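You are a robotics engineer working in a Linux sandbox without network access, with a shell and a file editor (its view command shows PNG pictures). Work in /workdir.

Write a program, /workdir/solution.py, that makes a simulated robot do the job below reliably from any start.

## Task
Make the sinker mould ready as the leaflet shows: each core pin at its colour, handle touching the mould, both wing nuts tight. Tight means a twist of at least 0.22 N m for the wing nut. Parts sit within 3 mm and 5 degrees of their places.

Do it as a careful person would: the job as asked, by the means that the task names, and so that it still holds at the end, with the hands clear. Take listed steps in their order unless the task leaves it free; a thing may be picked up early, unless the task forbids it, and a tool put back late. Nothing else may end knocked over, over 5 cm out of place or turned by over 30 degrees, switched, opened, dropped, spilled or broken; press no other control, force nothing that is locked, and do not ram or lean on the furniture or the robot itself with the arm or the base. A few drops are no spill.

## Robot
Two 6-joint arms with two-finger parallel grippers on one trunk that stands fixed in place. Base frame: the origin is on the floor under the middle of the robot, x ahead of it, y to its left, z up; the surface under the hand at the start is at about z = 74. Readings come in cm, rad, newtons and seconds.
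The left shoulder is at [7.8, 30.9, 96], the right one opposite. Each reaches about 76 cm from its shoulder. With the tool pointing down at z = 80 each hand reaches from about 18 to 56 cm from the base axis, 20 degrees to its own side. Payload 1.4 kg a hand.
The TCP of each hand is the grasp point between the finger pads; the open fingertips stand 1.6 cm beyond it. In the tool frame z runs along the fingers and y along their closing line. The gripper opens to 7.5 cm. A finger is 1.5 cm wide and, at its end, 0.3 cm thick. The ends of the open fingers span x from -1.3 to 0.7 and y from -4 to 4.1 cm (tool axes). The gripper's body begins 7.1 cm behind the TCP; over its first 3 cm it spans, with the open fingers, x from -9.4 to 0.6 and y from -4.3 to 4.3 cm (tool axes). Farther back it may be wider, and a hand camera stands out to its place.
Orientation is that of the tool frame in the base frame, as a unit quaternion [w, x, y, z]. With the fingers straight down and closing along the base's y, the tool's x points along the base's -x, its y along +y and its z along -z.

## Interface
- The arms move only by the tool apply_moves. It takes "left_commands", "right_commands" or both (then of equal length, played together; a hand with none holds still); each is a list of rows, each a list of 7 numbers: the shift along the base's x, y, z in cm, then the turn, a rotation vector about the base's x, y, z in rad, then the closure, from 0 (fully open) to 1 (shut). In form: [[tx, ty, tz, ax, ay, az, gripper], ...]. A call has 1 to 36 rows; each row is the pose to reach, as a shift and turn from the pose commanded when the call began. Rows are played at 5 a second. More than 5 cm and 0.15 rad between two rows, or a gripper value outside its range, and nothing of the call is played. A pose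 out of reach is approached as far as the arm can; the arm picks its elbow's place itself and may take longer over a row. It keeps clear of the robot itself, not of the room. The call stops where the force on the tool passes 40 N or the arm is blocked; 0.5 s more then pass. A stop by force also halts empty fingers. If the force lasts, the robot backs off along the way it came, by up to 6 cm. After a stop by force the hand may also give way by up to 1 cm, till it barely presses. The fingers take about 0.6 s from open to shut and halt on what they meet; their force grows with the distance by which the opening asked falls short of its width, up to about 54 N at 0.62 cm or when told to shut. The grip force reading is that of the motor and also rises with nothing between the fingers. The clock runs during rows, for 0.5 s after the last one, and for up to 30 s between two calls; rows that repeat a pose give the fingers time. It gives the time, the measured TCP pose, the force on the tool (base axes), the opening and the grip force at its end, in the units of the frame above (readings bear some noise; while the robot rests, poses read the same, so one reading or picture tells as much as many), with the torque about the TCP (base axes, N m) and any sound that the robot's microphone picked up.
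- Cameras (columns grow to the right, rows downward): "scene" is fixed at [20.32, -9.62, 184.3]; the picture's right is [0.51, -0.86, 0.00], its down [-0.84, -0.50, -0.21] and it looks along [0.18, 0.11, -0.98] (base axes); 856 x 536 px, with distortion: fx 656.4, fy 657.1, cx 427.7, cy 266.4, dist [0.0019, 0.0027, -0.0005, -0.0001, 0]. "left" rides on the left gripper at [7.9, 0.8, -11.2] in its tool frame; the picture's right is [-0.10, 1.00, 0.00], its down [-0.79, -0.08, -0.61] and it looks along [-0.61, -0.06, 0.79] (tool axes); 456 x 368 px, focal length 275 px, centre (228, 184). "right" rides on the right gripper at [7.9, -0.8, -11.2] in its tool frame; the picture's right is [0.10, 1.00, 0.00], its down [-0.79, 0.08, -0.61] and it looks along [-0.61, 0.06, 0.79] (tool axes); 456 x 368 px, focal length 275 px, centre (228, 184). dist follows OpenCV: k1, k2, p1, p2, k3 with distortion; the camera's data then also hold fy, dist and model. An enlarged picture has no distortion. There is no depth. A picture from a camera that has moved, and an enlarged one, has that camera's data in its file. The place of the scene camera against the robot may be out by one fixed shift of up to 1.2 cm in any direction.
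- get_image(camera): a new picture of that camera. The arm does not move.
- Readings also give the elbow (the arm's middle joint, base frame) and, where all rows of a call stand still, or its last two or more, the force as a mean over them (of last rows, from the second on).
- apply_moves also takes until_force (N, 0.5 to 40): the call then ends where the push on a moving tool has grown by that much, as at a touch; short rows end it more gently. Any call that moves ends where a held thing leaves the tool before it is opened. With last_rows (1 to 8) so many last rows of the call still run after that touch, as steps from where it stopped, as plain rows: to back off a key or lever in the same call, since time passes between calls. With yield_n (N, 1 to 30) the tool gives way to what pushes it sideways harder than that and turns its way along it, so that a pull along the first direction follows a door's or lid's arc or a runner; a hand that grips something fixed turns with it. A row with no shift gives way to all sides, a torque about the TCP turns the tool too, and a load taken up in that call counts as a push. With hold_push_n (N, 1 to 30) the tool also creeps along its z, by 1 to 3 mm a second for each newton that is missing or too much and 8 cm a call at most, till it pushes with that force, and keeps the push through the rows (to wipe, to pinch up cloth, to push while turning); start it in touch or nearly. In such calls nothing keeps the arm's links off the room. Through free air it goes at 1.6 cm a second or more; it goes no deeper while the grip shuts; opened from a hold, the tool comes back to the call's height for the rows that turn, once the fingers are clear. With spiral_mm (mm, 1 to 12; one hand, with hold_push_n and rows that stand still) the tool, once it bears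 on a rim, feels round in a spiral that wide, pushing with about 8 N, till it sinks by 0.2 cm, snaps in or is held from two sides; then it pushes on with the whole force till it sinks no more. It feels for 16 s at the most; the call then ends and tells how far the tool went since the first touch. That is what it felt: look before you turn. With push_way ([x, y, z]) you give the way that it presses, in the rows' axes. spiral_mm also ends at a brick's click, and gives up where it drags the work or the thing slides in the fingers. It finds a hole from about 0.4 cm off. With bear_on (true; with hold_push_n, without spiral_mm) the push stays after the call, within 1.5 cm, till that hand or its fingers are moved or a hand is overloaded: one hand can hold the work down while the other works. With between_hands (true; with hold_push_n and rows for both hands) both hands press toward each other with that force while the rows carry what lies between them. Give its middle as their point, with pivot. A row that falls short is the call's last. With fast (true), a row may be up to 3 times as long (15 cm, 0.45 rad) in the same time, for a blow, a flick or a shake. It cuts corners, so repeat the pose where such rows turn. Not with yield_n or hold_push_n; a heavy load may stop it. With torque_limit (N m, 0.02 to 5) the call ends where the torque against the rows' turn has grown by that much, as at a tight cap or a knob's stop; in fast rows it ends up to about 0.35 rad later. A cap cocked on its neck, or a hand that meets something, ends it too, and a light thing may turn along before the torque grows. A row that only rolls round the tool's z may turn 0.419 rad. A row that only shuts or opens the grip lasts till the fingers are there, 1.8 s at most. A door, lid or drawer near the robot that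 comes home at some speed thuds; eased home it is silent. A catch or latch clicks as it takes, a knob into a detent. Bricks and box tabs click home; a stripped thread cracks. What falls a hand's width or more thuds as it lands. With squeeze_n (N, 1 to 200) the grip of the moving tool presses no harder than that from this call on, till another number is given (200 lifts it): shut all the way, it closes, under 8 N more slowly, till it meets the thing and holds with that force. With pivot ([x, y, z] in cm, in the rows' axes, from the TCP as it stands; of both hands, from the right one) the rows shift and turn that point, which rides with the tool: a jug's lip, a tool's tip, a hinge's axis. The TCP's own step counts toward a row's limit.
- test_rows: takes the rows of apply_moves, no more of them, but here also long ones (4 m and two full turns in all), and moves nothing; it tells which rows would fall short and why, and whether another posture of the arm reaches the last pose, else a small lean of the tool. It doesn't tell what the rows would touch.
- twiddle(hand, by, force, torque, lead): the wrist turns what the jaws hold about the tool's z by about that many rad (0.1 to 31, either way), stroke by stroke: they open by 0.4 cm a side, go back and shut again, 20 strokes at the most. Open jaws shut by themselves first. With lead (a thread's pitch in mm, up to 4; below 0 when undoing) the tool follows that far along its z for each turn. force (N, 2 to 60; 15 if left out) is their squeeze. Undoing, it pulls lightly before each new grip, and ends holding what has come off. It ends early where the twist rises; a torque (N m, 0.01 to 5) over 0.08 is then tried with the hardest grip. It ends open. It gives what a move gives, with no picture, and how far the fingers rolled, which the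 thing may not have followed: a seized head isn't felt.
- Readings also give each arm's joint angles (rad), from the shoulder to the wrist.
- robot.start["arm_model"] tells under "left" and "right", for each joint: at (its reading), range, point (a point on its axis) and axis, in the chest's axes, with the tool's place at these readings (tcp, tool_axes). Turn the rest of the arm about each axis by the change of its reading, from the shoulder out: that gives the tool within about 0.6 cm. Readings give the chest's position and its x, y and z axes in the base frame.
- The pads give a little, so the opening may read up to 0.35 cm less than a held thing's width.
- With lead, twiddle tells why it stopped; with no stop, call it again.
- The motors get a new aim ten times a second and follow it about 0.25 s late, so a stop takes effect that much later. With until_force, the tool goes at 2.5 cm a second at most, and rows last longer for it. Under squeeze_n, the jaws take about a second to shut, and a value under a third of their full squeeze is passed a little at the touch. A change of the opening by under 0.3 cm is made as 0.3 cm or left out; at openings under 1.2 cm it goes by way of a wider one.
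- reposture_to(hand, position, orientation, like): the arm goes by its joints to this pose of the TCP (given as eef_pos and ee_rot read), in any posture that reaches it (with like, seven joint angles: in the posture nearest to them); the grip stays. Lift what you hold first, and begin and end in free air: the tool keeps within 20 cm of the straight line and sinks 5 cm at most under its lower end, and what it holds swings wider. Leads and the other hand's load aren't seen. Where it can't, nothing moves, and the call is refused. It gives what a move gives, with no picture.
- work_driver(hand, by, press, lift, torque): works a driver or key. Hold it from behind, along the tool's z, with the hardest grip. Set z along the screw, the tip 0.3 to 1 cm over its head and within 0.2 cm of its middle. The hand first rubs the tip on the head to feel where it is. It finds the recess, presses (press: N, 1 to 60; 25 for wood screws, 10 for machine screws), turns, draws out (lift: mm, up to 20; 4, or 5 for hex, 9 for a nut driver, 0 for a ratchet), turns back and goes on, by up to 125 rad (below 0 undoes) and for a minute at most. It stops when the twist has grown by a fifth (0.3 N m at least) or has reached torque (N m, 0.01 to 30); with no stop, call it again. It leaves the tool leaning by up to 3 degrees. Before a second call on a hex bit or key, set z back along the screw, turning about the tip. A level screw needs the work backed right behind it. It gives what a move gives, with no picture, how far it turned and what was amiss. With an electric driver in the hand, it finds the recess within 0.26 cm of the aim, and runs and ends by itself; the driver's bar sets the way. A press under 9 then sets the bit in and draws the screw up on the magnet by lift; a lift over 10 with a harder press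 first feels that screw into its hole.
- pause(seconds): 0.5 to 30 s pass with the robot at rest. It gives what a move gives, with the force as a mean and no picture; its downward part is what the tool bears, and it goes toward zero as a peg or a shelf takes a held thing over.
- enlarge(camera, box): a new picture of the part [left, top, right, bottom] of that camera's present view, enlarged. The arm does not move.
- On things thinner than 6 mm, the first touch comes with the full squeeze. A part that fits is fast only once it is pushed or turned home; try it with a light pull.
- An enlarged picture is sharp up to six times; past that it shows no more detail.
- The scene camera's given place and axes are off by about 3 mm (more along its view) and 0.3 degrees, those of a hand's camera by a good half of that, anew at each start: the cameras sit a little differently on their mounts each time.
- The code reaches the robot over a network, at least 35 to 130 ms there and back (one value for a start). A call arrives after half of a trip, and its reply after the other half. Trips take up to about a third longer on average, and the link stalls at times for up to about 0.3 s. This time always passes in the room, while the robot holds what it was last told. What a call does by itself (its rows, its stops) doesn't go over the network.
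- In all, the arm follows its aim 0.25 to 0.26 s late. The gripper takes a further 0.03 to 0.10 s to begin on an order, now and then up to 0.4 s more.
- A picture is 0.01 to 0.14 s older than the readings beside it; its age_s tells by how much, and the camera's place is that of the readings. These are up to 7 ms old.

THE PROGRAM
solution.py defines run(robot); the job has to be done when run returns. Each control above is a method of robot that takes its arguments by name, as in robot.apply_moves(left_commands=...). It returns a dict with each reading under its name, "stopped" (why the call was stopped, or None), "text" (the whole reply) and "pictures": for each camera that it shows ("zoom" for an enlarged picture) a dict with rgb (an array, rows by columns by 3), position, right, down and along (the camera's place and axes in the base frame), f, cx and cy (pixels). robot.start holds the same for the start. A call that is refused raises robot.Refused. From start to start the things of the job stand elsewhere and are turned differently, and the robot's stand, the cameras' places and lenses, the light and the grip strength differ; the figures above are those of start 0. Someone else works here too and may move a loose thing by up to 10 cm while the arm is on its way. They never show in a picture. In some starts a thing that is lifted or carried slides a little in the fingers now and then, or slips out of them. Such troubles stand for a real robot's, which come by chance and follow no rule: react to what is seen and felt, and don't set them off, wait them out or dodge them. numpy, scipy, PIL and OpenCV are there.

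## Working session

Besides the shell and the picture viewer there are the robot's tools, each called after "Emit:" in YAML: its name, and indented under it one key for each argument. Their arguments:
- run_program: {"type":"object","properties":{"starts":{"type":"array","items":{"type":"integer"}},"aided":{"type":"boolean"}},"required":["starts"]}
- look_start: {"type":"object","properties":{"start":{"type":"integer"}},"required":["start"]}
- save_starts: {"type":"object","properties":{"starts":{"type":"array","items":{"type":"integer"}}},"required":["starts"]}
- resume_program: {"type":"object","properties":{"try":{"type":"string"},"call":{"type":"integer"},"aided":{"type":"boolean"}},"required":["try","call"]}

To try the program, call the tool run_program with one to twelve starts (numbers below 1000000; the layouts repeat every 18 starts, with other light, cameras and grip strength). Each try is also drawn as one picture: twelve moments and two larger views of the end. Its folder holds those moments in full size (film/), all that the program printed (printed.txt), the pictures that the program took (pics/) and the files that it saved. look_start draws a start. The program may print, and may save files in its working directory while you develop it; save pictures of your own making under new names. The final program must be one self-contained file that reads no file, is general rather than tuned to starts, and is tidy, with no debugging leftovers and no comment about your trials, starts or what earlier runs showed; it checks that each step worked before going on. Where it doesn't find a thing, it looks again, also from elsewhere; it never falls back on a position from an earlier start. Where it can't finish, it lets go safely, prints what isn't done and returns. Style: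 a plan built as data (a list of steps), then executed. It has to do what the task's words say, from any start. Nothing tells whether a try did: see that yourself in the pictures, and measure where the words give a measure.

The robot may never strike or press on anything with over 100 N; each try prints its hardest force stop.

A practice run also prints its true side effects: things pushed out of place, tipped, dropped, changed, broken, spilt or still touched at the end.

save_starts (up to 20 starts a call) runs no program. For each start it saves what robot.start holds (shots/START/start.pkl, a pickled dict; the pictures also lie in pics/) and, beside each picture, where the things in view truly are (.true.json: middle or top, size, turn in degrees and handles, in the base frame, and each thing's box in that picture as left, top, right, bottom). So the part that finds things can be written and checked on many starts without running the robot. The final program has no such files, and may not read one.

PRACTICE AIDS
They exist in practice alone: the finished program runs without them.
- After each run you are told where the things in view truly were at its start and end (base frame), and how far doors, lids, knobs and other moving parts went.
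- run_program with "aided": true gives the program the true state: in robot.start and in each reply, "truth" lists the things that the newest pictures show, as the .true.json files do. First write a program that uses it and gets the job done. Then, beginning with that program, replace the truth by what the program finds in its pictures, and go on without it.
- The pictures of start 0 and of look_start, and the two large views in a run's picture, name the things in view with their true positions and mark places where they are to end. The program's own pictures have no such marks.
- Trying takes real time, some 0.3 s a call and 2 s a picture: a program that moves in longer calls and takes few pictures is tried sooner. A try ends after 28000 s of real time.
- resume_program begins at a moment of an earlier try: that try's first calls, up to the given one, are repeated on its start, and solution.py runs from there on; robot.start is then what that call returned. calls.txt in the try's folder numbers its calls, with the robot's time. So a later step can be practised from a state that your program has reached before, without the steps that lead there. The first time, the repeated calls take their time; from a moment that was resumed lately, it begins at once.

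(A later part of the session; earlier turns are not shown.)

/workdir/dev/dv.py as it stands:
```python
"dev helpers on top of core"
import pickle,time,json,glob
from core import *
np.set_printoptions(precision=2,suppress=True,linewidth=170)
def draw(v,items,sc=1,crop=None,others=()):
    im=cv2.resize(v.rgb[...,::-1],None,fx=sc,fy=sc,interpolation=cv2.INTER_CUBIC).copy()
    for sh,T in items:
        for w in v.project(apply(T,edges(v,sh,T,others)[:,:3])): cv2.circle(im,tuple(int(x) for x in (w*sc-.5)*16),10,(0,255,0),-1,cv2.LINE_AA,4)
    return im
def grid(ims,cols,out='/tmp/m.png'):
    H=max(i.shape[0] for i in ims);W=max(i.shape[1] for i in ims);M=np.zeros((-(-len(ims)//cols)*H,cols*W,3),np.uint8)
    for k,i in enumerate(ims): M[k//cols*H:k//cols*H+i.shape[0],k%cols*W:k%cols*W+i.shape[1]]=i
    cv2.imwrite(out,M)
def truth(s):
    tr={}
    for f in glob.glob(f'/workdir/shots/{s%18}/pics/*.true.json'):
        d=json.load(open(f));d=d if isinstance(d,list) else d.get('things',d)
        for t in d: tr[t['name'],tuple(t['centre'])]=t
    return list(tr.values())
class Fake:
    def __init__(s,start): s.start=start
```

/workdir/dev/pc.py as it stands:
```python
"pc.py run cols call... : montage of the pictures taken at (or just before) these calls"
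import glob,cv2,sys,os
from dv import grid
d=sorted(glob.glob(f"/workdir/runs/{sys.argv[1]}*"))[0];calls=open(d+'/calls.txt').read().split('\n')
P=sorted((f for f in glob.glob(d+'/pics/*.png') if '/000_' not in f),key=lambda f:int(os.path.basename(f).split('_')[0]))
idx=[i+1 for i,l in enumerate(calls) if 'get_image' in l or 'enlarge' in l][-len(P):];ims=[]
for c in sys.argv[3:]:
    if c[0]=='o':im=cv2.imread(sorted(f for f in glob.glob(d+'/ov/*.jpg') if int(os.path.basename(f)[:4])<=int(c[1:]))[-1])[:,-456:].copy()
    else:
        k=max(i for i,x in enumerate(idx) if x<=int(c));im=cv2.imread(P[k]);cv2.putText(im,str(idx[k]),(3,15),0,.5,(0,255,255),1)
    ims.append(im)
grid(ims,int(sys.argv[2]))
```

Emit:
run_program:
  starts: [100,101,102,103,104,105,106,107,108,109,110,111]
  aided: true

```text
start 100: the program ran to its end; ended at 2000 s after 1412 calls; force stops 0; side effects: none; picture: runs/043_start100/film.png
truly, at the start (base frame, cm): sinker mould middle [49.2, -5.2, 77.1], turned -92.0 degrees; blue core pin middle [51.0, 27.3, 76.8], turned -79.0 degrees; red core pin middle [50.3, 30.8, 76.8], turned -79.0 degrees; yellow core pin middle [49.6, 34.4, 76.8], turned -79.0 degrees; red core pin middle [53.1, 16.7, 76.8], turned -79.0 degrees; blue core pin middle [51.7, 23.8, 76.8], turned -79.0 degrees; yellow core pin middle [52.4, 20.2, 76.8], turned -79.0 degrees; brass dowel middle [58.9, 31.1, 76.6], turned 101.0 degrees; brass dowel middle [48.4, 13.0, 76.6], turned 48.0 degrees; mould top middle [57.5, -36.0, 76.9], turned -94.0 degrees; thick washer middle [49.3, -25.4, 76.1], turned 86.0 degrees; thick washer middle [48.9, -30.3, 76.1], turned 86.0 degrees; wing nut middle [39.6, -35.8, 75.0], turned 131.0 degrees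; wing nut middle [40.4, -53.5, 75.0], turned 77.0 degrees; pin board middle [52.6, 25.8, 75.5], turned -79.0 degrees; clamp board middle [53.1, -35.7, 75.2], turned -94.0 degrees
truly, at the end (base frame, cm): sinker mould middle [48.5, -4.9, 77.1], turned -95.0 degrees; blue core pin middle [49.9, 2.5, 77.0], turned -94.0 degrees; red core pin middle [49.2, -6.5, 77.0], turned -94.0 degrees; yellow core pin middle [49.5, -3.5, 77.0], turned -94.0 degrees; red core pin middle [49.7, -0.5, 77.0], turned -94.0 degrees; blue core pin middle [49.0, -9.4, 77.0], turned -95.0 degrees; yellow core pin middle [48.8, -12.4, 77.0], turned -94.0 degrees; brass dowel middle [51.4, -15.0, 76.8], turned 53.0 degrees; brass dowel middle [52.9, 4.5, 76.8], turned -61.0 degrees; mould top middle [50.6, -5.1, 77.7], turned -94.0 degrees; thick washer middle [50.8, 6.3, 78.6], turned 118.0 degrees; thick washer middle [49.0, -16.4, 78.6], turned 115.0 degrees; wing nut middle [50.9, 6.3, 79.8], turned -169.0 degrees; wing nut middle [49.1, -16.4, 79.8], turned 160.0 degrees; clamp board middle [53.1, -35.6, 75.2], turned -94.0 degrees; pin board middle [52.6, 25.8, 75.5], turned -79.0 degrees
calls 1412 real 1157 s cpu 86
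[1412 1157s] The mould is ready.

start 101: the program ran to its end; ended at 2142 s after 1605 calls; force stops 0; side effects: none; picture: runs/043_start101/film.png
truly, at the start (base frame, cm): sinker mould middle [50.6, -4.8, 77.1], turned -85.0 degrees; blue core pin middle [51.8, 26.6, 76.8], turned -86.0 degrees; red core pin middle [51.5, 30.2, 76.8], turned -86.0 degrees; yellow core pin middle [51.3, 33.8, 76.8], turned -86.0 degrees; red core pin middle [52.6, 15.8, 76.8], turned -86.0 degrees; blue core pin middle [52.1, 23.0, 76.8], turned -86.0 degrees; yellow core pin middle [52.3, 19.4, 76.8], turned -86.0 degrees; brass dowel middle [60.1, 29.4, 76.6], turned 94.0 degrees; brass dowel middle [38.6, 21.6, 75.4], turned -25.0 degrees; mould top middle [52.7, -35.7, 76.9], turned -71.0 degrees; thick washer middle [40.9, -29.1, 76.1], turned 109.0 degrees; thick washer middle [42.5, -33.8, 76.1], turned 109.0 degrees; wing nut middle [38.9, -42.8, 75.0], turned 29.0 degrees; wing nut middle [45.4, -48.0, 76.2], turned -47.0 degrees; clamp board middle [48.4, -37.1, 75.2], turned -71.0 degrees; pin board middle [53.2, 24.9, 75.5], turned -86.0 degrees
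truly, at the end (base frame, cm): sinker mould middle [51.2, -4.1, 77.1], turned -83.0 degrees; blue core pin middle [52.6, -8.4, 77.0], turned -83.0 degrees; red core pin middle [52.2, -5.4, 77.0], turned -83.0 degrees; yellow core pin middle [53.0, -11.4, 77.0], turned -83.0 degrees; red core pin middle [51.5, 0.5, 77.0], turned -83.0 degrees; blue core pin middle [51.1, 3.5, 77.0], turned -82.0 degrees; yellow core pin middle [51.9, -2.4, 77.0], turned -83.0 degrees; brass dowel middle [56.0, -13.3, 76.8], turned 53.0 degrees; brass dowel middle [53.6, 6.1, 76.8], turned -72.0 degrees; mould top middle [53.3, -3.8, 77.7], turned -83.0 degrees; thick washer middle [54.0, -15.2, 78.6], turned 128.0 degrees; thick washer middle [51.2, 7.5, 78.6], turned 156.0 degrees; wing nut middle [54.1, -15.2, 79.8], turned 0.0 degrees; wing nut middle [51.3, 7.4, 79.8], turned 18.0 degrees; clamp board middle [48.1, -37.7, 75.2], turned -72.0 degrees; pin board middle [53.2, 24.9, 75.5], turned -86.0 degrees
calls 1605 real 1290 s cpu 91
[1605 1290s] The mould is ready.

start 102: the program ran to its end; ended at 2192 s after 1528 calls; force stops 0; side effects: none; picture: runs/043_start102/film.png
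truly, at the start (base frame, cm): sinker mould middle [55.6, -0.5, 77.1], turned -90.0 degrees; blue core pin middle [55.9, 33.2, 76.8], turned -86.0 degrees; red core pin middle [55.7, 36.8, 76.8], turned -86.0 degrees; yellow core pin middle [55.4, 40.4, 76.8], turned -86.0 degrees; red core pin middle [56.7, 22.4, 76.8], turned -86.0 degrees; blue core pin middle [56.2, 29.6, 76.8], turned -86.0 degrees; yellow core pin middle [56.4, 26.0, 76.8], turned -86.0 degrees; brass dowel middle [64.3, 36.0, 76.6], turned 94.0 degrees; brass dowel middle [65.5, -5.5, 75.4], turned 73.0 degrees; mould top middle [60.1, -34.2, 76.9], turned -86.0 degrees; thick washer middle [50.4, -24.8, 76.1], turned 94.0 degrees; thick washer middle [50.8, -29.8, 76.1], turned 94.0 degrees; wing nut middle [45.9, -36.3, 75.3], turned 19.0 degrees; wing nut middle [51.9, -39.6, 76.2], turned 70.0 degrees; pin board middle [57.4, 31.5, 75.5], turned -86.0 degrees; clamp board middle [55.6, -34.5, 75.2], turned -86.0 degrees
truly, at the end (base frame, cm): sinker mould middle [56.1, -0.3, 77.1], turned -91.0 degrees; blue core pin middle [57.1, 7.1, 77.0], turned -91.0 degrees; red core pin middle [57.0, 4.1, 77.0], turned -91.0 degrees; yellow core pin middle [56.8, -7.8, 77.0], turned -91.0 degrees; red core pin middle [56.9, -1.9, 77.0], turned -91.0 degrees; blue core pin middle [56.9, -4.8, 77.0], turned -91.0 degrees; yellow core pin middle [57.0, 1.1, 77.0], turned -91.0 degrees; brass dowel middle [59.9, 9.4, 76.8], turned 33.0 degrees; brass dowel middle [59.7, -10.2, 76.8], turned 33.0 degrees; mould top middle [58.2, -0.4, 77.7], turned -91.0 degrees; thick washer middle [57.7, 11.0, 78.6], turned 134.0 degrees; thick washer middle [57.3, -11.7, 78.6], turned 106.0 degrees; wing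 nut middle [57.4, -11.7, 79.8], turned 43.0 degrees; wing nut middle [57.7, 11.1, 79.8], turned 27.0 degrees; clamp board middle [55.6, -34.4, 75.2], turned -86.0 degrees; pin board middle [57.4, 31.5, 75.5], turned -86.0 degrees
calls 1528 real 1239 s cpu 99
[1528 1239s] The mould is ready.

start 103: the program ran to its end; ended at 2277 s after 1605 calls; force stops 1, the hardest at 40 N; side effects: none; picture: runs/043_start103/film.png
truly, at the start (base frame, cm): sinker mould middle [61.6, -11.3, 77.1], turned -88.0 degrees; blue core pin middle [59.8, 21.9, 76.8], turned -89.0 degrees; red core pin middle [59.7, 25.5, 76.8], turned -89.0 degrees; yellow core pin middle [59.6, 29.1, 76.8], turned -89.0 degrees; red core pin middle [60.0, 11.1, 76.8], turned -89.0 degrees; blue core pin middle [59.8, 18.3, 76.8], turned -89.0 degrees; yellow core pin middle [59.9, 14.7, 76.8], turned -89.0 degrees; brass dowel middle [68.2, 24.3, 76.6], turned 91.0 degrees; brass dowel middle [47.3, 14.0, 75.4], turned -101.0 degrees; mould top middle [65.7, -42.8, 76.9], turned -91.0 degrees; thick washer middle [56.9, -32.6, 76.1], turned 89.0 degrees; thick washer middle [56.8, -37.6, 76.1], turned 89.0 degrees; wing nut middle [48.8, -41.7, 75.0], turned -166.0 degrees; wing nut middle [52.8, -55.3, 76.2], turned -88.0 degrees; pin board middle [61.1, 20.1, 75.5], turned -89.0 degrees
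truly, at the end (base frame, cm): sinker mould middle [61.3, -11.1, 77.1], turned -88.0 degrees; blue core pin middle [61.9, -3.6, 77.0], turned -87.0 degrees; red core pin middle [62.0, -6.6, 77.0], turned -87.0 degrees; yellow core pin middle [62.2, -9.6, 77.0], turned -87.0 degrees; red core pin middle [62.3, -12.5, 77.0], turned -88.0 degrees; blue core pin middle [62.4, -15.5, 77.0], turned -88.0 degrees; yellow core pin middle [62.5, -18.5, 77.0], turned -88.0 degrees; brass dowel middle [65.4, -20.7, 76.8], turned 59.0 degrees; mould top middle [63.4, -11.0, 77.7], turned -88.0 degrees; thick washer middle [62.3, 0.3, 78.6], turned 122.0 degrees; thick washer middle [63.3, -22.5, 78.6], turned 109.0 degrees; wing nut middle [62.4, 0.4, 79.8], turned -177.0 degrees; wing nut middle [63.3, -22.4, 79.8], turned -27.0 degrees; clamp board middle [59.7, -43.0, 75.2], turned -89.0 degrees
calls 1605 real 1267 s cpu 96
[1605 1267s] The mould is ready.

start 104: the program ran to its end; ended at 1914 s after 1448 calls; force stops 0; side effects: none; picture: runs/043_start104/film.png
truly, at the start (base frame, cm): sinker mould middle [48.4, -4.5, 77.1], turned -85.0 degrees; blue core pin middle [46.8, 25.4, 76.8], turned -89.0 degrees; red core pin middle [46.7, 29.0, 76.8], turned -89.0 degrees; yellow core pin middle [46.7, 32.6, 76.8], turned -89.0 degrees; red core pin middle [47.0, 14.6, 76.8], turned -89.0 degrees; blue core pin middle [46.9, 21.8, 76.8], turned -89.0 degrees; yellow core pin middle [47.0, 18.2, 76.8], turned -89.0 degrees; brass dowel middle [55.3, 27.7, 76.6], turned 91.0 degrees; brass dowel middle [37.2, 3.1, 75.4], turned 25.0 degrees; mould top middle [55.9, -36.2, 76.9], turned -89.0 degrees; thick washer middle [46.7, -26.3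, 76.1], turned 91.0 degrees; thick washer middle [46.8, -31.3, 76.1], turned 91.0 degrees; wing nut middle [45.3, -35.9, 76.2], turned 48.0 degrees; wing nut middle [49.8, -50.7, 75.0], turned -167.0 degrees; pin board middle [48.2, 23.6, 75.5], turned -89.0 degrees; clamp board middle [51.4, -36.2, 75.2], turned -89.0 degrees
truly, at the end (base frame, cm): sinker mould middle [46.6, -4.3, 77.1], turned -89.0 degrees; blue core pin middle [47.3, 3.2, 77.0], turned -88.0 degrees; red core pin middle [47.5, -5.8, 77.0], turned -88.0 degrees; yellow core pin middle [47.7, -11.8, 77.0], turned -89.0 degrees; red core pin middle [47.4, 0.2, 77.0], turned -88.0 degrees; blue core pin middle [47.6, -8.8, 77.0], turned -88.0 degrees; yellow core pin middle [47.4, -2.8, 77.0], turned -88.0 degrees; brass dowel middle [50.6, -14.0, 76.8], turned -27.0 degrees; mould top middle [48.8, -4.2, 77.7], turned -88.0 degrees; thick washer middle [47.7, 7.1, 78.6], turned 122.0 degrees; thick washer middle [48.4, -15.7, 78.6], turned 46.0 degrees; wing nut middle [47.8, 7.1, 79.8], turned -3.0 degrees; wing nut middle [48.4, -15.7, 79.8], turned -57.0 degrees; clamp board middle [51.4, -36.2, 75.2], turned -89.0 degrees; pin board middle [48.2, 23.6, 75.5], turned -89.0 degrees
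calls 1448 real 1153 s cpu 91
[1448 1153s] The mould is ready.

start 105: the program ran to its end; ended at 2153 s after 1526 calls; force stops 0; side effects: none; picture: runs/043_start105/film.png
truly, at the start (base frame, cm): sinker mould middle [55.1, 1.2, 77.1], turned -92.0 degrees; blue core pin middle [54.6, 34.9, 76.8], turned -113.0 degrees; red core pin middle [56.0, 38.2, 76.8], turned -113.0 degrees; yellow core pin middle [57.4, 41.5, 76.8], turned -113.0 degrees; red core pin middle [50.4, 24.9, 76.8], turned -113.0 degrees; blue core pin middle [53.2, 31.5, 76.8], turned -113.0 degrees; yellow core pin middle [51.8, 28.2, 76.8], turned -113.0 degrees; brass dowel middle [63.3, 33.6, 76.6], turned 67.0 degrees; brass dowel middle [41.1, 14.3, 75.4], turned -88.0 degrees; mould top middle [63.5, -28.5, 76.9], turned -89.0 degrees; thick washer middle [54.3, -18.7, 76.1], turned 91.0 degrees; thick washer middle [54.4, -23.7, 76.1], turned 91.0 degrees; wing nut middle [47.9, -26.3, 74.9], turned 81.0 degrees; wing nut middle [51.7, -47.7, 75.0], turned 60.0 degrees; pin board middle [55.1, 32.7, 75.5], turned -113.0 degrees; clamp board middle [59.0, -28.6, 75.2], turned -89.0 degrees
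truly, at the end (base frame, cm): sinker mould middle [54.1, 1.8, 77.1], turned -88.0 degrees; blue core pin middle [55.2, -2.6, 77.0], turned -88.0 degrees; red core pin middle [55.1, 0.4, 77.0], turned -88.0 degrees; yellow core pin middle [55.3, -5.6, 77.0], turned -88.0 degrees; red core pin middle [54.9, 6.3, 77.0], turned -88.0 degrees; blue core pin middle [54.8, 9.3, 77.0], turned -88.0 degrees; yellow core pin middle [55.0, 3.4, 77.0], turned -88.0 degrees; brass dowel middle [58.2, -7.8, 76.8], turned 13.0 degrees; brass dowel middle [57.5, 11.7, 76.8], turned -54.0 degrees; mould top middle [56.3, 1.9, 77.7], turned -88.0 degrees; thick washer middle [56.0, -9.6, 78.6], turned 64.0 degrees; thick washer middle [55.2, 13.2, 78.6], turned 121.0 degrees; wing nut middle [56.0, -9.5, 79.8], turned -168.0 degrees; wing nut middle [55.2, 13.3, 79.8], turned 28.0 degrees; pin board middle [55.1, 32.7, 75.5], turned -113.0 degrees; clamp board middle [59.0, -28.6, 75.2], turned -89.0 degrees
calls 1526 real 1251 s cpu 104
[1526 1251s] The mould is ready.

start 106: the program ran to its end; ended at 1891 s after 1428 calls; force stops 0; side effects: none; picture: runs/043_start106/film.png
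truly, at the start (base frame, cm): sinker mould middle [44.6, 1.3, 77.1], turned -93.0 degrees; blue core pin middle [46.7, 33.2, 76.8], turned -97.0 degrees; red core pin middle [47.1, 36.8, 76.8], turned -97.0 degrees; yellow core pin middle [47.5, 40.4, 76.8], turned -97.0 degrees; red core pin middle [45.4, 22.5, 76.8], turned -97.0 degrees; blue core pin middle [46.3, 29.6, 76.8], turned -97.0 degrees; yellow core pin middle [45.8, 26.1, 76.8], turned -97.0 degrees; brass dowel middle [55.4, 34.4, 76.6], turned 83.0 degrees; brass dowel middle [57.0, -2.6, 75.4], turned 12.0 degrees; mould top middle [55.1, -34.9, 76.9], turned -109.0 degrees; thick washer middle [49.9, -22.5, 76.1], turned 71.0 degrees; thick washer middle [48.2, -27.3, 76.1], turned 71.0 degrees; wing nut middle [40.6, -29.1, 74.8], turned -104.0 degrees; wing nut middle [38.5, -37.2, 74.8], turned 87.0 degrees; pin board middle [47.8, 31.3, 75.5], turned -97.0 degrees; clamp board middle [50.9, -33.4, 75.2], turned -109.0 degrees
truly, at the end (base frame, cm): sinker mould middle [44.6, 1.3, 77.1], turned -93.0 degrees; blue core pin middle [45.2, -3.2, 77.0], turned -93.0 degrees; red core pin middle [45.4, -0.2, 77.0], turned -92.0 degrees; yellow core pin middle [45.0, -6.2, 77.0], turned -93.0 degrees; red core pin middle [45.7, 5.8, 77.0], turned -93.0 degrees; blue core pin middle [45.8, 8.7, 77.0], turned -93.0 degrees; yellow core pin middle [45.5, 2.8, 77.0], turned -93.0 degrees; brass dowel middle [48.8, 10.9, 76.8], turned 48.0 degrees; brass dowel middle [47.8, -8.7, 76.8], turned 47.0 degrees; mould top middle [46.7, 1.2, 77.7], turned -93.0 degrees; thick washer middle [46.7, 12.6, 78.6], turned 102.0 degrees; thick washer middle [45.5, -10.2, 78.6], turned 26.0 degrees; wing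 nut middle [45.5, -10.1, 79.8], turned -48.0 degrees; wing nut middle [46.7, 12.6, 79.8], turned 115.0 degrees; pin board middle [47.7, 31.3, 75.5], turned -97.0 degrees; clamp board middle [50.9, -33.4, 75.2], turned -109.0 degrees
calls 1428 real 1152 s cpu 106
[1428 1152s] The mould is ready.

start 107: the program ran to its end; ended at 1866 s after 1383 calls; force stops 0; side effects: none; picture: runs/043_start107/film.png
truly, at the start (base frame, cm): sinker mould middle [45.5, 6.0, 77.1], turned -92.0 degrees; blue core pin middle [49.9, 39.7, 76.8], turned -83.0 degrees; red core pin middle [49.5, 43.3, 76.8], turned -83.0 degrees; yellow core pin middle [49.1, 46.9, 76.8], turned -83.0 degrees; red core pin middle [51.3, 29.0, 76.8], turned -83.0 degrees; blue core pin middle [50.4, 36.2, 76.8], turned -83.0 degrees; yellow core pin middle [50.8, 32.6, 76.8], turned -83.0 degrees; brass dowel middle [58.1, 43.0, 76.6], turned 97.0 degrees; brass dowel middle [67.7, 31.2, 75.4], turned -142.0 degrees; mould top middle [53.6, -27.3, 76.9], turned -95.0 degrees; thick washer middle [45.4, -16.6, 76.1], turned 85.0 degrees; thick washer middle [45.0, -21.6, 76.1], turned 85.0 degrees; wing nut middle [39.1, -26.8, 75.0], turned 50.0 degrees; wing nut middle [38.1, -39.8, 74.9], turned -66.0 degrees; clamp board middle [49.1, -27.0, 75.2], turned -95.0 degrees; pin board middle [51.5, 38.1, 75.5], turned -83.0 degrees
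truly, at the end (base frame, cm): sinker mould middle [45.5, 6.0, 77.1], turned -92.0 degrees; blue core pin middle [46.1, 1.5, 77.0], turned -91.0 degrees; yellow core pin middle [46.0, -1.5, 77.0], turned -92.0 degrees; brass dowel middle [48.9, -3.9, 76.8], turned 172.0 degrees; mould top middle [47.6, 6.0, 77.7], turned -91.0 degrees; thick washer middle [46.6, -5.4, 78.6], turned 88.0 degrees; wing nut middle [46.6, -5.4, 79.8], turned -29.0 degrees; pin board middle [51.4, 38.1, 75.5], turned -83.0 degrees; clamp board middle [49.1, -27.0, 75.2], turned -94.0 degrees
calls 1383 real 1139 s cpu 101
[1383 1139s] The mould is ready.

start 108: the program ran to its end; ended at 1165 s after 965 calls; force stops 0; side effects: none; picture: runs/043_start108/film.png
truly, at the start (base frame, cm): sinker mould middle [46.7, -4.0, 77.1], turned -92.0 degrees; blue core pin middle [48.0, 27.7, 76.8], turned -90.0 degrees; red core pin middle [48.0, 31.3, 76.8], turned -90.0 degrees; yellow core pin middle [48.0, 34.9, 76.8], turned -90.0 degrees; red core pin middle [47.9, 16.9, 76.8], turned -90.0 degrees; blue core pin middle [48.0, 24.1, 76.8], turned -90.0 degrees; yellow core pin middle [47.9, 20.5, 76.8], turned -90.0 degrees; brass dowel middle [56.5, 29.9, 76.6], turned 90.0 degrees; brass dowel middle [41.0, 37.7, 76.6], turned 139.0 degrees; mould top middle [52.0, -36.5, 76.9], turned -98.0 degrees; thick washer middle [44.4, -25.3, 76.1], turned 82.0 degrees; thick washer middle [43.7, -30.3, 76.1], turned 82.0 degrees; wing nut middle [37.1, -37.2, 74.8], turned 77.0 degrees; wing nut middle [43.2, -47.1, 76.2], turned 52.0 degrees; clamp board middle [47.5, -35.9, 75.2], turned -98.0 degrees; pin board middle [49.3, 25.9, 75.5], turned -90.0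 degrees
truly, at the end (base frame, cm): sinker mould middle [44.2, -3.7, 77.1], turned -91.0 degrees; blue core pin middle [45.0, -8.2, 77.0], turned -90.0 degrees; red core pin middle [45.1, -5.2, 77.0], turned -90.0 degrees; yellow core pin middle [45.0, -11.2, 77.0], turned -92.0 degrees; red core pin middle [45.1, 0.8, 77.0], turned -91.0 degrees; blue core pin middle [45.2, 3.8, 77.0], turned -90.0 degrees; yellow core pin middle [45.1, -2.2, 77.0], turned -91.0 degrees; brass dowel middle [47.8, -13.5, 76.8], turned 46.0 degrees; mould top middle [46.4, -3.7, 77.7], turned -91.0 degrees; thick washer middle [45.8, 7.6, 78.6], turned 120.0 degrees; thick washer middle [45.5, -15.1, 78.6], turned 90.0 degrees; wing nut middle [37.7, -36.5, 74.9], turned 26.0 degrees; wing nut middle [45.8, 7.7, 80.5], turned 57.0 degrees; clamp board middle [48.2, -36.1, 75.2], turned -97.0 degrees; pin board middle [49.2, 25.9, 75.5], turned -90.0 degrees
calls 965 real 807 s cpu 124
[965 807s] Not done: right washer on its stud; right nut on its stud; left nut tight; right nut tight; mould in its place

start 109: the program ran to its end; ended at 2275 s after 1602 calls; force stops 0; side effects: none; picture: runs/043_start109/film.png
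truly, at the start (base frame, cm): sinker mould middle [48.6, 6.0, 77.1], turned -89.0 degrees; blue core pin middle [50.8, 36.5, 76.8], turned -84.0 degrees; red core pin middle [50.4, 40.1, 76.8], turned -84.0 degrees; yellow core pin middle [50.1, 43.7, 76.8], turned -84.0 degrees; red core pin middle [51.9, 25.8, 76.8], turned -84.0 degrees; blue core pin middle [51.2, 33.0, 76.8], turned -84.0 degrees; yellow core pin middle [51.5, 29.4, 76.8], turned -84.0 degrees; brass dowel middle [59.0, 39.6, 76.6], turned 96.0 degrees; brass dowel middle [45.7, 52.2, 75.4], turned 143.0 degrees; mould top middle [58.4, -25.6, 76.9], turned -95.0 degrees; thick washer middle [50.3, -14.8, 76.1], turned 85.0 degrees; thick washer middle [49.9, -19.8, 76.1], turned 85.0 degrees; wing nut middle [36.2, -24.3, 75.0], turned -13.0 degrees; wing nut middle [46.3, -40.5, 74.8], turned -8.0 degrees; clamp board middle [53.9, -25.2, 75.2], turned -95.0 degrees; pin board middle [52.3, 34.9, 75.5], turned -84.0 degrees
truly, at the end (base frame, cm): sinker mould middle [48.4, 6.1, 77.1], turned -88.0 degrees; blue core pin middle [48.9, 13.6, 77.0], turned -88.0 degrees; red core pin middle [49.3, 4.6, 77.0], turned -88.0 degrees; yellow core pin middle [49.1, 7.6, 77.0], turned -88.0 degrees; red core pin middle [49.0, 10.6, 77.0], turned -87.0 degrees; blue core pin middle [49.4, 1.7, 77.0], turned -88.0 degrees; yellow core pin middle [49.5, -1.3, 77.0], turned -88.0 degrees; brass dowel middle [52.5, -3.5, 76.8], turned 36.0 degrees; mould top middle [50.5, 6.2, 77.7], turned -88.0 degrees; thick washer middle [49.4, 17.5, 78.6], turned 110.0 degrees; thick washer middle [50.3, -5.3, 78.6], turned 63.0 degrees; wing nut middle [49.4, 17.5, 79.8], turned 15.0 degrees; wing nut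 middle [50.3, -5.2, 79.8], turned 140.0 degrees; pin board middle [52.3, 34.9, 75.5], turned -84.0 degrees; clamp board middle [53.9, -25.2, 75.2], turned -95.0 degrees
calls 1602 real 1310 s cpu 127
[1602 1310s] The mould is ready.

start 110: the program ran to its end; ended at 1851 s after 1383 calls; force stops 0; side effects: none; picture: runs/043_start110/film.png
truly, at the start (base frame, cm): sinker mould middle [49.4, -6.0, 77.1], turned -94.0 degrees; blue core pin middle [50.8, 29.3, 76.8], turned -89.0 degrees; red core pin middle [50.7, 32.9, 76.8], turned -89.0 degrees; yellow core pin middle [50.7, 36.5, 76.8], turned -89.0 degrees; red core pin middle [51.0, 18.5, 76.8], turned -89.0 degrees; blue core pin middle [50.9, 25.7, 76.8], turned -89.0 degrees; yellow core pin middle [51.0, 22.1, 76.8], turned -89.0 degrees; brass dowel middle [59.3, 31.6, 76.6], turned 91.0 degrees; brass dowel middle [37.8, 8.3, 75.4], turned -82.0 degrees; mould top middle [53.6, -36.1, 76.9], turned -79.0 degrees; thick washer middle [42.8, -28.0, 76.1], turned 101.0 degrees; thick washer middle [43.8, -32.9, 76.1], turned 101.0 degrees; wing nut middle [45.1, -39.8, 76.2], turned -79.0 degrees; wing nut middle [41.7, -49.1, 75.3], turned 164.0 degrees; clamp board middle [49.2, -37.0, 75.2], turned -79.0 degrees; pin board middle [52.1, 27.5, 75.5], turned -89.0 degrees
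truly, at the end (base frame, cm): sinker mould middle [48.3, -5.4, 77.1], turned -97.0 degrees; blue core pin middle [50.1, 2.0, 77.0], turned -96.0 degrees; red core pin middle [49.1, -6.9, 77.0], turned -97.0 degrees; yellow core pin middle [49.4, -4.0, 77.0], turned -97.0 degrees; red core pin middle [49.7, -1.0, 77.0], turned -96.0 degrees; blue core pin middle [48.7, -9.9, 77.0], turned -97.0 degrees; yellow core pin middle [48.4, -12.9, 77.0], turned -97.0 degrees; brass dowel middle [50.9, -15.5, 76.8], turned 39.0 degrees; brass dowel middle [53.2, 3.9, 76.8], turned -56.0 degrees; mould top middle [50.5, -5.6, 77.7], turned -97.0 degrees; thick washer middle [51.1, 5.8, 78.6], turned 137.0 degrees; thick washer middle [48.6, -16.9, 78.6], turned 157.0 degrees; wing nut middle [51.1, 5.8, 79.8], turned 5.0 degrees; wing nut middle [48.5, -16.9, 79.8], turned -143.0 degrees; clamp board middle [49.2, -37.0, 75.2], turned -79.0 degrees; pin board middle [52.1, 27.5, 75.5], turned -89.0 degrees
calls 1383 real 1109 s cpu 86
[1383 1109s] The mould is ready.

start 111: the program ran to its end; ended at 1953 s after 1473 calls; force stops 0; side effects: none; picture: runs/043_start111/film.png
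truly, at the start (base frame, cm): sinker mould middle [44.0, -5.6, 77.1], turned -92.0 degrees; blue core pin middle [47.9, 30.2, 76.8], turned -95.0 degrees; red core pin middle [48.2, 33.8, 76.8], turned -95.0 degrees; yellow core pin middle [48.6, 37.4, 76.8], turned -95.0 degrees; red core pin middle [46.9, 19.5, 76.8], turned -95.0 degrees; blue core pin middle [47.6, 26.6, 76.8], turned -95.0 degrees; yellow core pin middle [47.3, 23.1, 76.8], turned -95.0 degrees; brass dowel middle [56.6, 31.6, 76.6], turned 85.0 degrees; brass dowel middle [60.7, 5.6, 75.4], turned 153.0 degrees; mould top middle [58.2, -38.5, 76.9], turned -99.0 degrees; thick washer middle [50.9, -27.2, 76.1], turned 81.0 degrees; thick washer middle [50.1, -32.1, 76.1], turned 81.0 degrees; wing nut middle [36.3, -36.3, 75.0], turned -153.0 degrees; wing nut middle [45.7, -51.4, 75.3], turned 81.0 degrees; pin board middle [49.0, 28.3, 75.5], turned -95.0 degrees; clamp board middle [53.7, -37.8, 75.2], turned -99.0 degrees
truly, at the end (base frame, cm): sinker mould middle [44.0, -5.6, 77.1], turned -92.0 degrees; blue core pin middle [44.6, -10.1, 77.0], turned -92.0 degrees; red core pin middle [44.7, -7.2, 77.0], turned -92.0 degrees; yellow core pin middle [44.5, -13.1, 77.0], turned -92.0 degrees; red core pin middle [45.0, -1.2, 77.0], turned -92.0 degrees; blue core pin middle [45.2, 1.8, 77.0], turned -92.0 degrees; yellow core pin middle [44.9, -4.1, 77.0], turned -92.0 degrees; brass dowel middle [48.2, 4.0, 76.8], turned 76.0 degrees; brass dowel middle [47.4, -15.6, 76.8], turned 122.0 degrees; mould top middle [46.2, -5.7, 77.7], turned -92.0 degrees; thick washer middle [45.0, -17.1, 78.6], turned 56.0 degrees; thick washer middle [46.0, 5.7, 78.6], turned 118.0 degrees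; wing nut middle [45.1, -17.1, 79.8], turned 175.0 degrees; wing nut middle [46.0, 5.7, 79.8], turned -170.0 degrees; clamp board middle [53.7, -37.8, 75.2], turned -99.0 degrees; pin board middle [49.0, 28.3, 75.5], turned -95.0 degrees
calls 1473 real 1180 s cpu 92
[1473 1180s] The mould is ready.
```

```bash
cd /workdir/dev; ./S 043 | grep -v "^  [0-9]*:\|^   [0-9]*:" | cut -c1-170 | head -70; W=210 N=60 ./L 043_start108 780 965 | tail -45
```

```text
== 043_start100 1412 calls 1157s
  (rec3) 116:mw (SURP2,drag2,check2) 155:ld (touch1) 263:rd 329:mw 329:1 372:2 416:3 468:4 516:5 566:6 622:tw 622:to 688:cb 688:lw 746:rw 804:ln 861:rn 918:lnT (take_14,t
  1412 The mould is ready.
== 043_start101 1605 calls 1290s
  (rec3) 108:mw (SURP2,drag2,check2) 
  162 apply_moves stopped in row 4 (left hand): the arm was blocked; the commanded pose is now the measured one
   (SURP1,drag1,check1) 
  178 apply_moves stopped in row 4 (left hand): the arm was blocked; the commanded pose is now the measured one
   (SURP1,drag1,check1) 
  197 apply_moves stopped in row 4 (left hand): the arm was blocked; the commanded pose is now the measured one
   (SURP2,drag2,check2) 220:ld 271:rd 329:mw 329:1 377:2 428:3 472:4 523:5 565:6 621:tw 621:to 858:cb 858:lw 918:rw 977:ln 1027:rn 1087:lnT (take_14,tq2) 1296:rnT (take_1
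  1605 The mould is ready.
== 043_start102 1528 calls 1239s
  (rec3) 116:mw (SURP3,drag3,check3) 189:ld 241:rd 281:mw 281:1 341:2 387:3 439:4 487:5 546:6 620:tw 620:to (regri1) 724:cb 724:lw 769:rw 813:ln 885:rn 
  898 right nut on its stud: there is no room for the fingers at the nut
  1528 The mould is ready.
== 043_start103 1605 calls 1267s
  (rec3) 108:mw (SURP4,drag4,check4) 201:ld 248:rd 314:mw 314:1 361:2 418:3 471:4 521:5 586:6 656:tw (set_d1,SURP1,drag1,check1) 705:to (regri1) 807:cb (SURP1,drag1,check
  1487 apply_moves stopped in row 4 (right hand): the force on the tool passed its limit at 40 N (the readings ar
   (SURP3,drag3,check3) 
  1605 The mould is ready.
== 043_start104 1448 calls 1153s
  (rec3) 108:mw (SURP2,drag2,check2) 146:ld 203:rd (touch1) 283:mw 283:1 339:2 397:3 448:4 508:5 565:6 642:tw 642:to 734:cb 734:lw 779:rw 836:ln 889:rn (set_d1) 981:lnT (
  1448 The mould is ready.
== 043_start105 1526 calls 1251s
  (rec3) 108:mw (SURP2,drag2,check2) 150:ld 197:rd 240:mw (SURP2,drag2,check2) 278:1 330:2 379:3 421:4 475:5 538:6 613:tw 613:to (regri2) 757:cb 757:lw 826:rw 872:ln 936:
  1439 apply_moves stopped in row 4 (left hand): the arm was blocked (hand on something outside); the commanded p
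   (SURP3,drag3,check3) 
  1526 The mould is ready.
== 043_start106 1428 calls 1152s
  (rec3) 116:mw 116:ld (touch1) 192:rd 250:mw 250:1 303:2 364:3 414:4 473:5 526:6 577:tw 577:to 658:cb 658:lw 719:rw 764:ln (set_d1) 846:rn (set_d2) 971:lnT (take_14,tq2)
  1428 The mould is ready.
== 043_start107 1383 calls 1139s
  (rec3) 108:mw 108:ld 168:rd 208:mw 208:1 254:2 304:3 364:4 419:5 470:6 518:tw 518:to (regri1) 618:cb 618:lw 673:rw 721:ln (rec2) 
  742 left nut on its stud: the nut is not where it was
  1383 The mould is ready.
== 043_start108 965 calls 807s
  (rec3) 108:mw (SURP2,drag2,check2) 153:ld 198:rd 269:mw 269:1 317:2 365:3 412:4 461:5 519:6 572:tw 572:to 633:cb 633:lw 699:rw 745:ln 797:rn 
  826 right nut on its stud: the fingers closed to 0.9 cm on the nut
  844 right nut on its stud: the nut is not where it was
   (check1) 856:rn 
  858 right nut on its stud: neither arm can bring the nut to its place
  864 right nut on its stud: neither arm can bring the nut to its place
   (check1) 876:rn 
  878 right nut on its stud: neither arm can bring the nut to its place
  884 right nut on its stud: neither arm can bring the nut to its place
  959 right nut on its stud: not as it should be: right washer on its stud
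  965 Not done: right washer on its stud; right nut on its stud; left nut tight; right nut tight; mould in its place
== 043_start109 1602 calls 1310s
  (rec3) 116:mw (SURP2,drag2,check2) 162:ld 248:rd 308:mw 308:1 370:2 415:3 465:4 522:5 579:6 635:tw 635:to (regri1) 764:cb 764:lw 835:rw 893:ln 972:rn (set_d2) 1090:lnT 
  1602 The mould is ready.
== 043_start110 1383 calls 1109s
  (rec3) 108:mw (SURP2,drag2,check2) 148:ld 193:rd 239:mw 239:1 301:2 346:3 390:4 462:5 519:6 587:tw 587:to 664:cb 664:lw 713:rw 770:ln 825:rn 886:lnT (take_14,tq2) 1084:
  1383 The mould is ready.
== 043_start111 1473 calls 1180s
  (rec3) 116:mw 116:ld (touch1) 195:rd 254:mw 254:1 312:2 383:3 434:4 491:5 551:6 626:tw 626:to (regri1) 758:cb 758:lw 815:rw 868:ln 917:rn 1003:lnT (take_14,tq2) 1198:rn
  1473 The mould is ready.
[844 666s] recognise [ 36.27 -38.46  74.79] -> ('nut', array([ 36.38, -37.93,  74.8 ]), 89, -157) cpu 4.0
[844 666s] < refind None cpu 4
[844 666s] X pick Trouble('the nut is not where it was')
[844 666s] right nut on its stud: the nut is not where it was
[848 668s] < recover None 
[856 674s] < check_fixtures [46.44 -5.34] -93.2 [([44.2, -3.7, 77.1], -91.0)] 
[856 674s] CHECKPOINT before right nut on its stud
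[858 675s] < miss washer [-0.1  -0.22 -0.06][-0.3 -0.7  0. ] [([11.38, -0.6, 1.6], 0, 181)] 
[858 686s] X plan_route Trouble('neither arm can bring the nut to its place')
[858 686s] right nut on its stud: neither arm can bring the nut to its place
[862 689s] < recover None 
[862 689s] CHECKPOINT before right nut on its stud
[864 690s] < miss washer [-0.08 -0.19 -0.08][ 0.1 -1.6  0. ] [([11.38, -0.6, 1.6], 0, 181)] 
[864 709s] X plan_route Trouble('neither arm can bring the nut to its place')
[864 709s] right nut on its stud: neither arm can bring the nut to its place
[868 712s] < recover None 
[876 719s] < check_fixtures [46.44 -5.31] -93.2 [([44.2, -3.7, 77.1], -91.0)] 
[876 719s] CHECKPOINT before right nut on its stud
[878 720s] < miss washer [-0.08 -0.18 -0.05][-0.5 -0.5  0. ] [([11.38, -0.6, 1.6], 0, 181)] 
[878 734s] X plan_route Trouble('neither arm can bring the nut to its place')
[878 734s] right nut on its stud: neither arm can bring the nut to its place
[882 737s] < recover None 
[882 737s] CHECKPOINT before right nut on its stud
[884 738s] < miss washer [-0.07 -0.18 -0.05][-0.5 -0.2  0. ] [([11.38, -0.6, 1.6], 0, 181)] 
[884 754s] X plan_route Trouble('neither arm can bring the nut to its place')
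[884 754s] right nut on its stud: neither arm can bring the nut to its place
[888 757s] < recover None 
[888 757s] CHECKPOINT before right nut on its stud
[890 758s] < miss washer None [([11.38, -0.6, 1.6], 0, 181)] 
[893 759s] < miss washer GONE [([11.38, -0.6, 1.6], 0, 181)] 
[896 761s] < miss washer GONE [([11.38, -0.6, 1.6], 0, 181)] 
[899 763s] < miss washer GONE [([11.38, -0.6, 1.6], 0, 181)] 
[899 763s] < mend False 
[899 763s] < mend False 
[899 763s] < mend False 
[899 763s] < mend False 
[899 763s] < mend False 
[905 766s] recognise [ 45.2  -16.64  78.6 ] -> None cpu 0.6
[915 774s] recognise [41.72  2.81 75.86] -> None cpu 0.6
[921 777s] recognise [39.2  -9.39 74.76] -> None cpu 0.6
[927 781s] recognise [ 40.9  -13.9   75.98] -> None cpu 0.6
[933 788s] recognise [ 47.   -15.08  78.3 ] -> None cpu 0.5
[947 798s] recognise [41.02 -9.41 75.98] -> None cpu 0.6
[953 801s] recognise [39.93  2.15 74.66] -> None cpu 0.5
[959 804s] recognise [ 44.84 -16.66  78.45] -> ('washer', array([ 45.08, -16.65,  78.6 ]), 1, -1) cpu 0.5
```

```bash
cd /workdir/dev; W=230 N=80 ./L 043_start108 795 845; grep -n "nut" ../runs/043_start108/log.txt | sed -n 1,6p | cut -c1-200; grep "^\[8[0-4]" ../runs/043_start108/log.txt | grep "sight\|fix" | cut -c1-140 | sed -n 1,40p;  ./r pc.py 043_start108 4 800 801 808 812 813 838 841 844
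```

```text
[796 633s] < miss nut [0. 0. 0.][0. 0. 0.] [([-11.43, -0.7, 3.5], 0, 148)] 
[797 633s] < miss washer [-0.02 -0.03 -0.07][0.1 0.1 0. ] [([-11.33, -0.7, 1.6], 0, 211)] 
[797 633s] CHECKPOINT before right nut on its stud
[799 633s] < miss washer None [([11.38, -0.6, 1.6], 0, 181)] 
[802 635s] < miss washer [-0.06 -0.03 -0.09][0.3 0.1 0. ] [([11.38, -0.6, 1.6], 0, 181)] 
[802 638s] < plan_route nut [ 36.2 -38.5  74.8] tilt 90 yaw -106 right cost 6.5 lean 36 w 4.1 open 6.5 rel 5.5 goal lean 0 goal lean 26 stop [ 30. -18.  74.] 
[826 648s] X pick Trouble('the fingers closed to 0.9 cm on the nut')
[826 648s] right nut on its stud: the fingers closed to 0.9 cm on the nut
[830 649s] < recover None 
[830 649s] CHECKPOINT before right nut on its stud
[832 650s] < miss washer None [([11.38, -0.6, 1.6], 0, 181)] 
[835 652s] < miss washer [ 0.   -0.02 -0.34][-0.3  0.9 -0. ] [([11.38, -0.6, 1.6], 0, 181)] 
[835 655s] < plan_route nut [ 36.3 -38.4  74.8] tilt 90 yaw -106 right cost 6.3 lean 36 w 4.1 open 6.5 rel 5.5 goal lean 0 goal lean 26 stop [ 30. -18.  74.] 
[844 666s] recognise [ 36.27 -38.46  74.79] -> ('nut', array([ 36.38, -37.93,  74.8 ]), 89, -157) cpu 4.0
[844 666s] < refind None cpu 4
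[844 666s] X pick Trouble('the nut is not where it was')
[844 666s] right nut on its stud: the nut is not where it was
94:[102 189s] recognise [ 34.83 -40.04  73.96] -> ('nut', array([ 36.17, -38.57,  74.81]), 90, -106) cpu 3.9
97:[108 207s] recognise [ 42.62 -47.6   75.09] -> ('nut', array([ 41.4 , -48.64,  75.71]), 0, -130) cpu 3.5
104:   nut [ 36.1 -38.6  74.8] tilt 90 yaw -106
105:   nut [ 41.4 -48.6  75.7] tilt 0 yaw -130 cpu 35
551:[745 600s] CHECKPOINT before left nut on its stud
557:[750 603s] < plan_route nut [ 41.6 -48.5  75.7] tilt 0 yaw -130 right cost 2.6 lean 24 w 1.7 open 4.1 rel 3.1 goal lean 0 goal lean 24 stop None 
[80 135s]   sight q 0.84 n 79 [ 0.03 -0.01  0.01] [ 0.4 -0.1  0. ] sd [0.05 0.01 0.05]
[81 135s]   sight q 0.05 n 5 [-0.12 -0.06 -0.03] [-0.1 -1.6 -0. ] sd [0.06 0.02 0.05]
[81 135s]   sight q 0.25 n 20 [-0.93  0.29 -0.86] [ 0.  -0.1 -0.1] sd [0.24 0.1  0.28]
[83 137s]   fix pin board left q 0.98 n 419 [ 0.03 -0.05  0.  ] [-0.04 -0.02 -0.05]
[83 137s]   fix mould left q 0.94 n 124 [-0.05  0.   -0.01] [-0.01 -0.01 -0.01]
[83 137s]   fix clamp board left none 0
[801 635s]   fix mould right q 0.82 n 707 [-0.23  0.23  0.06] [-0.14  0.15  0.42]
[802 635s]   sight q 0.65 n 44 [-0.03  0.06 -0.09] [ 0.  -0.3  0. ] sd [0.05 0.02 0.15]
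[804 640s]   fix clamp board right q 1.00 n 128 [-0.02 -0.16  0.07] [-0.49  0.04  0.03]
[805 640s]   sight q 0.89 n 143 [0.04 0.05 0.  ] [ 0.6 -0.4  0.2] sd [0.07 0.02 0.05]
[809 641s]   fix clamp board right q 0.98 n 108 [ 0.01 -0.21  0.08] [-0.59  0.06 -0.04]
[810 642s]   sight q 0.92 n 142 [0.03 0.01 0.01] [ 0.1 -0.   0. ] sd [0.09 0.03 0.05]
[812 643s]   fix clamp board right q 0.95 n 91 [ 0.06 -0.11  0.1 ] [-0.28 -0.04 -0.04]
[813 643s]   sight q 0.98 n 149 [ 0.02  0.01 -0.02] [ 0.3 -0.  -0.1] sd [0.11 0.03 0.04]
[831 650s]   fix clamp board right q 1.00 n 132 [ 0.48 -0.24 -0.07] [-0.55  0.32  0.37]
[834 652s]   fix mould right q 0.78 n 708 [ 0.01 -0.08  0.01] [-0.01  0.07 -0.09]
[835 652s]   sight q 0.65 n 34 [-0.02 -0.   -0.34] [ 0.9  0.2 -0. ] sd [0.05 0.03 0.16]
[837 656s]   fix clamp board right q 0.98 n 128 [ 0.43 -0.06  0.  ] [-0.13  0.33  0.15]
[838 657s]   sight q 0.13 n 21 [ 0.03  0.47 -0.21] [ 4.8 -1.1  7.6] sd [0.24 0.06 0.15]
[838 657s]   sight q 0.18 n 28 [0.66 0.36 0.73] [ 1.1  1.  -1.1] sd [0.33 0.09 0.18]
[840 658s]   fix clamp board right q 0.90 n 106 [ 0.09 -0.08  0.03] [-0.2  -0.07  0.24]
[843 660s]   fix clamp board right q 0.85 n 105 [ 0.09 -0.02 -0.03] [-0.09 -0.08  0.22]
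```

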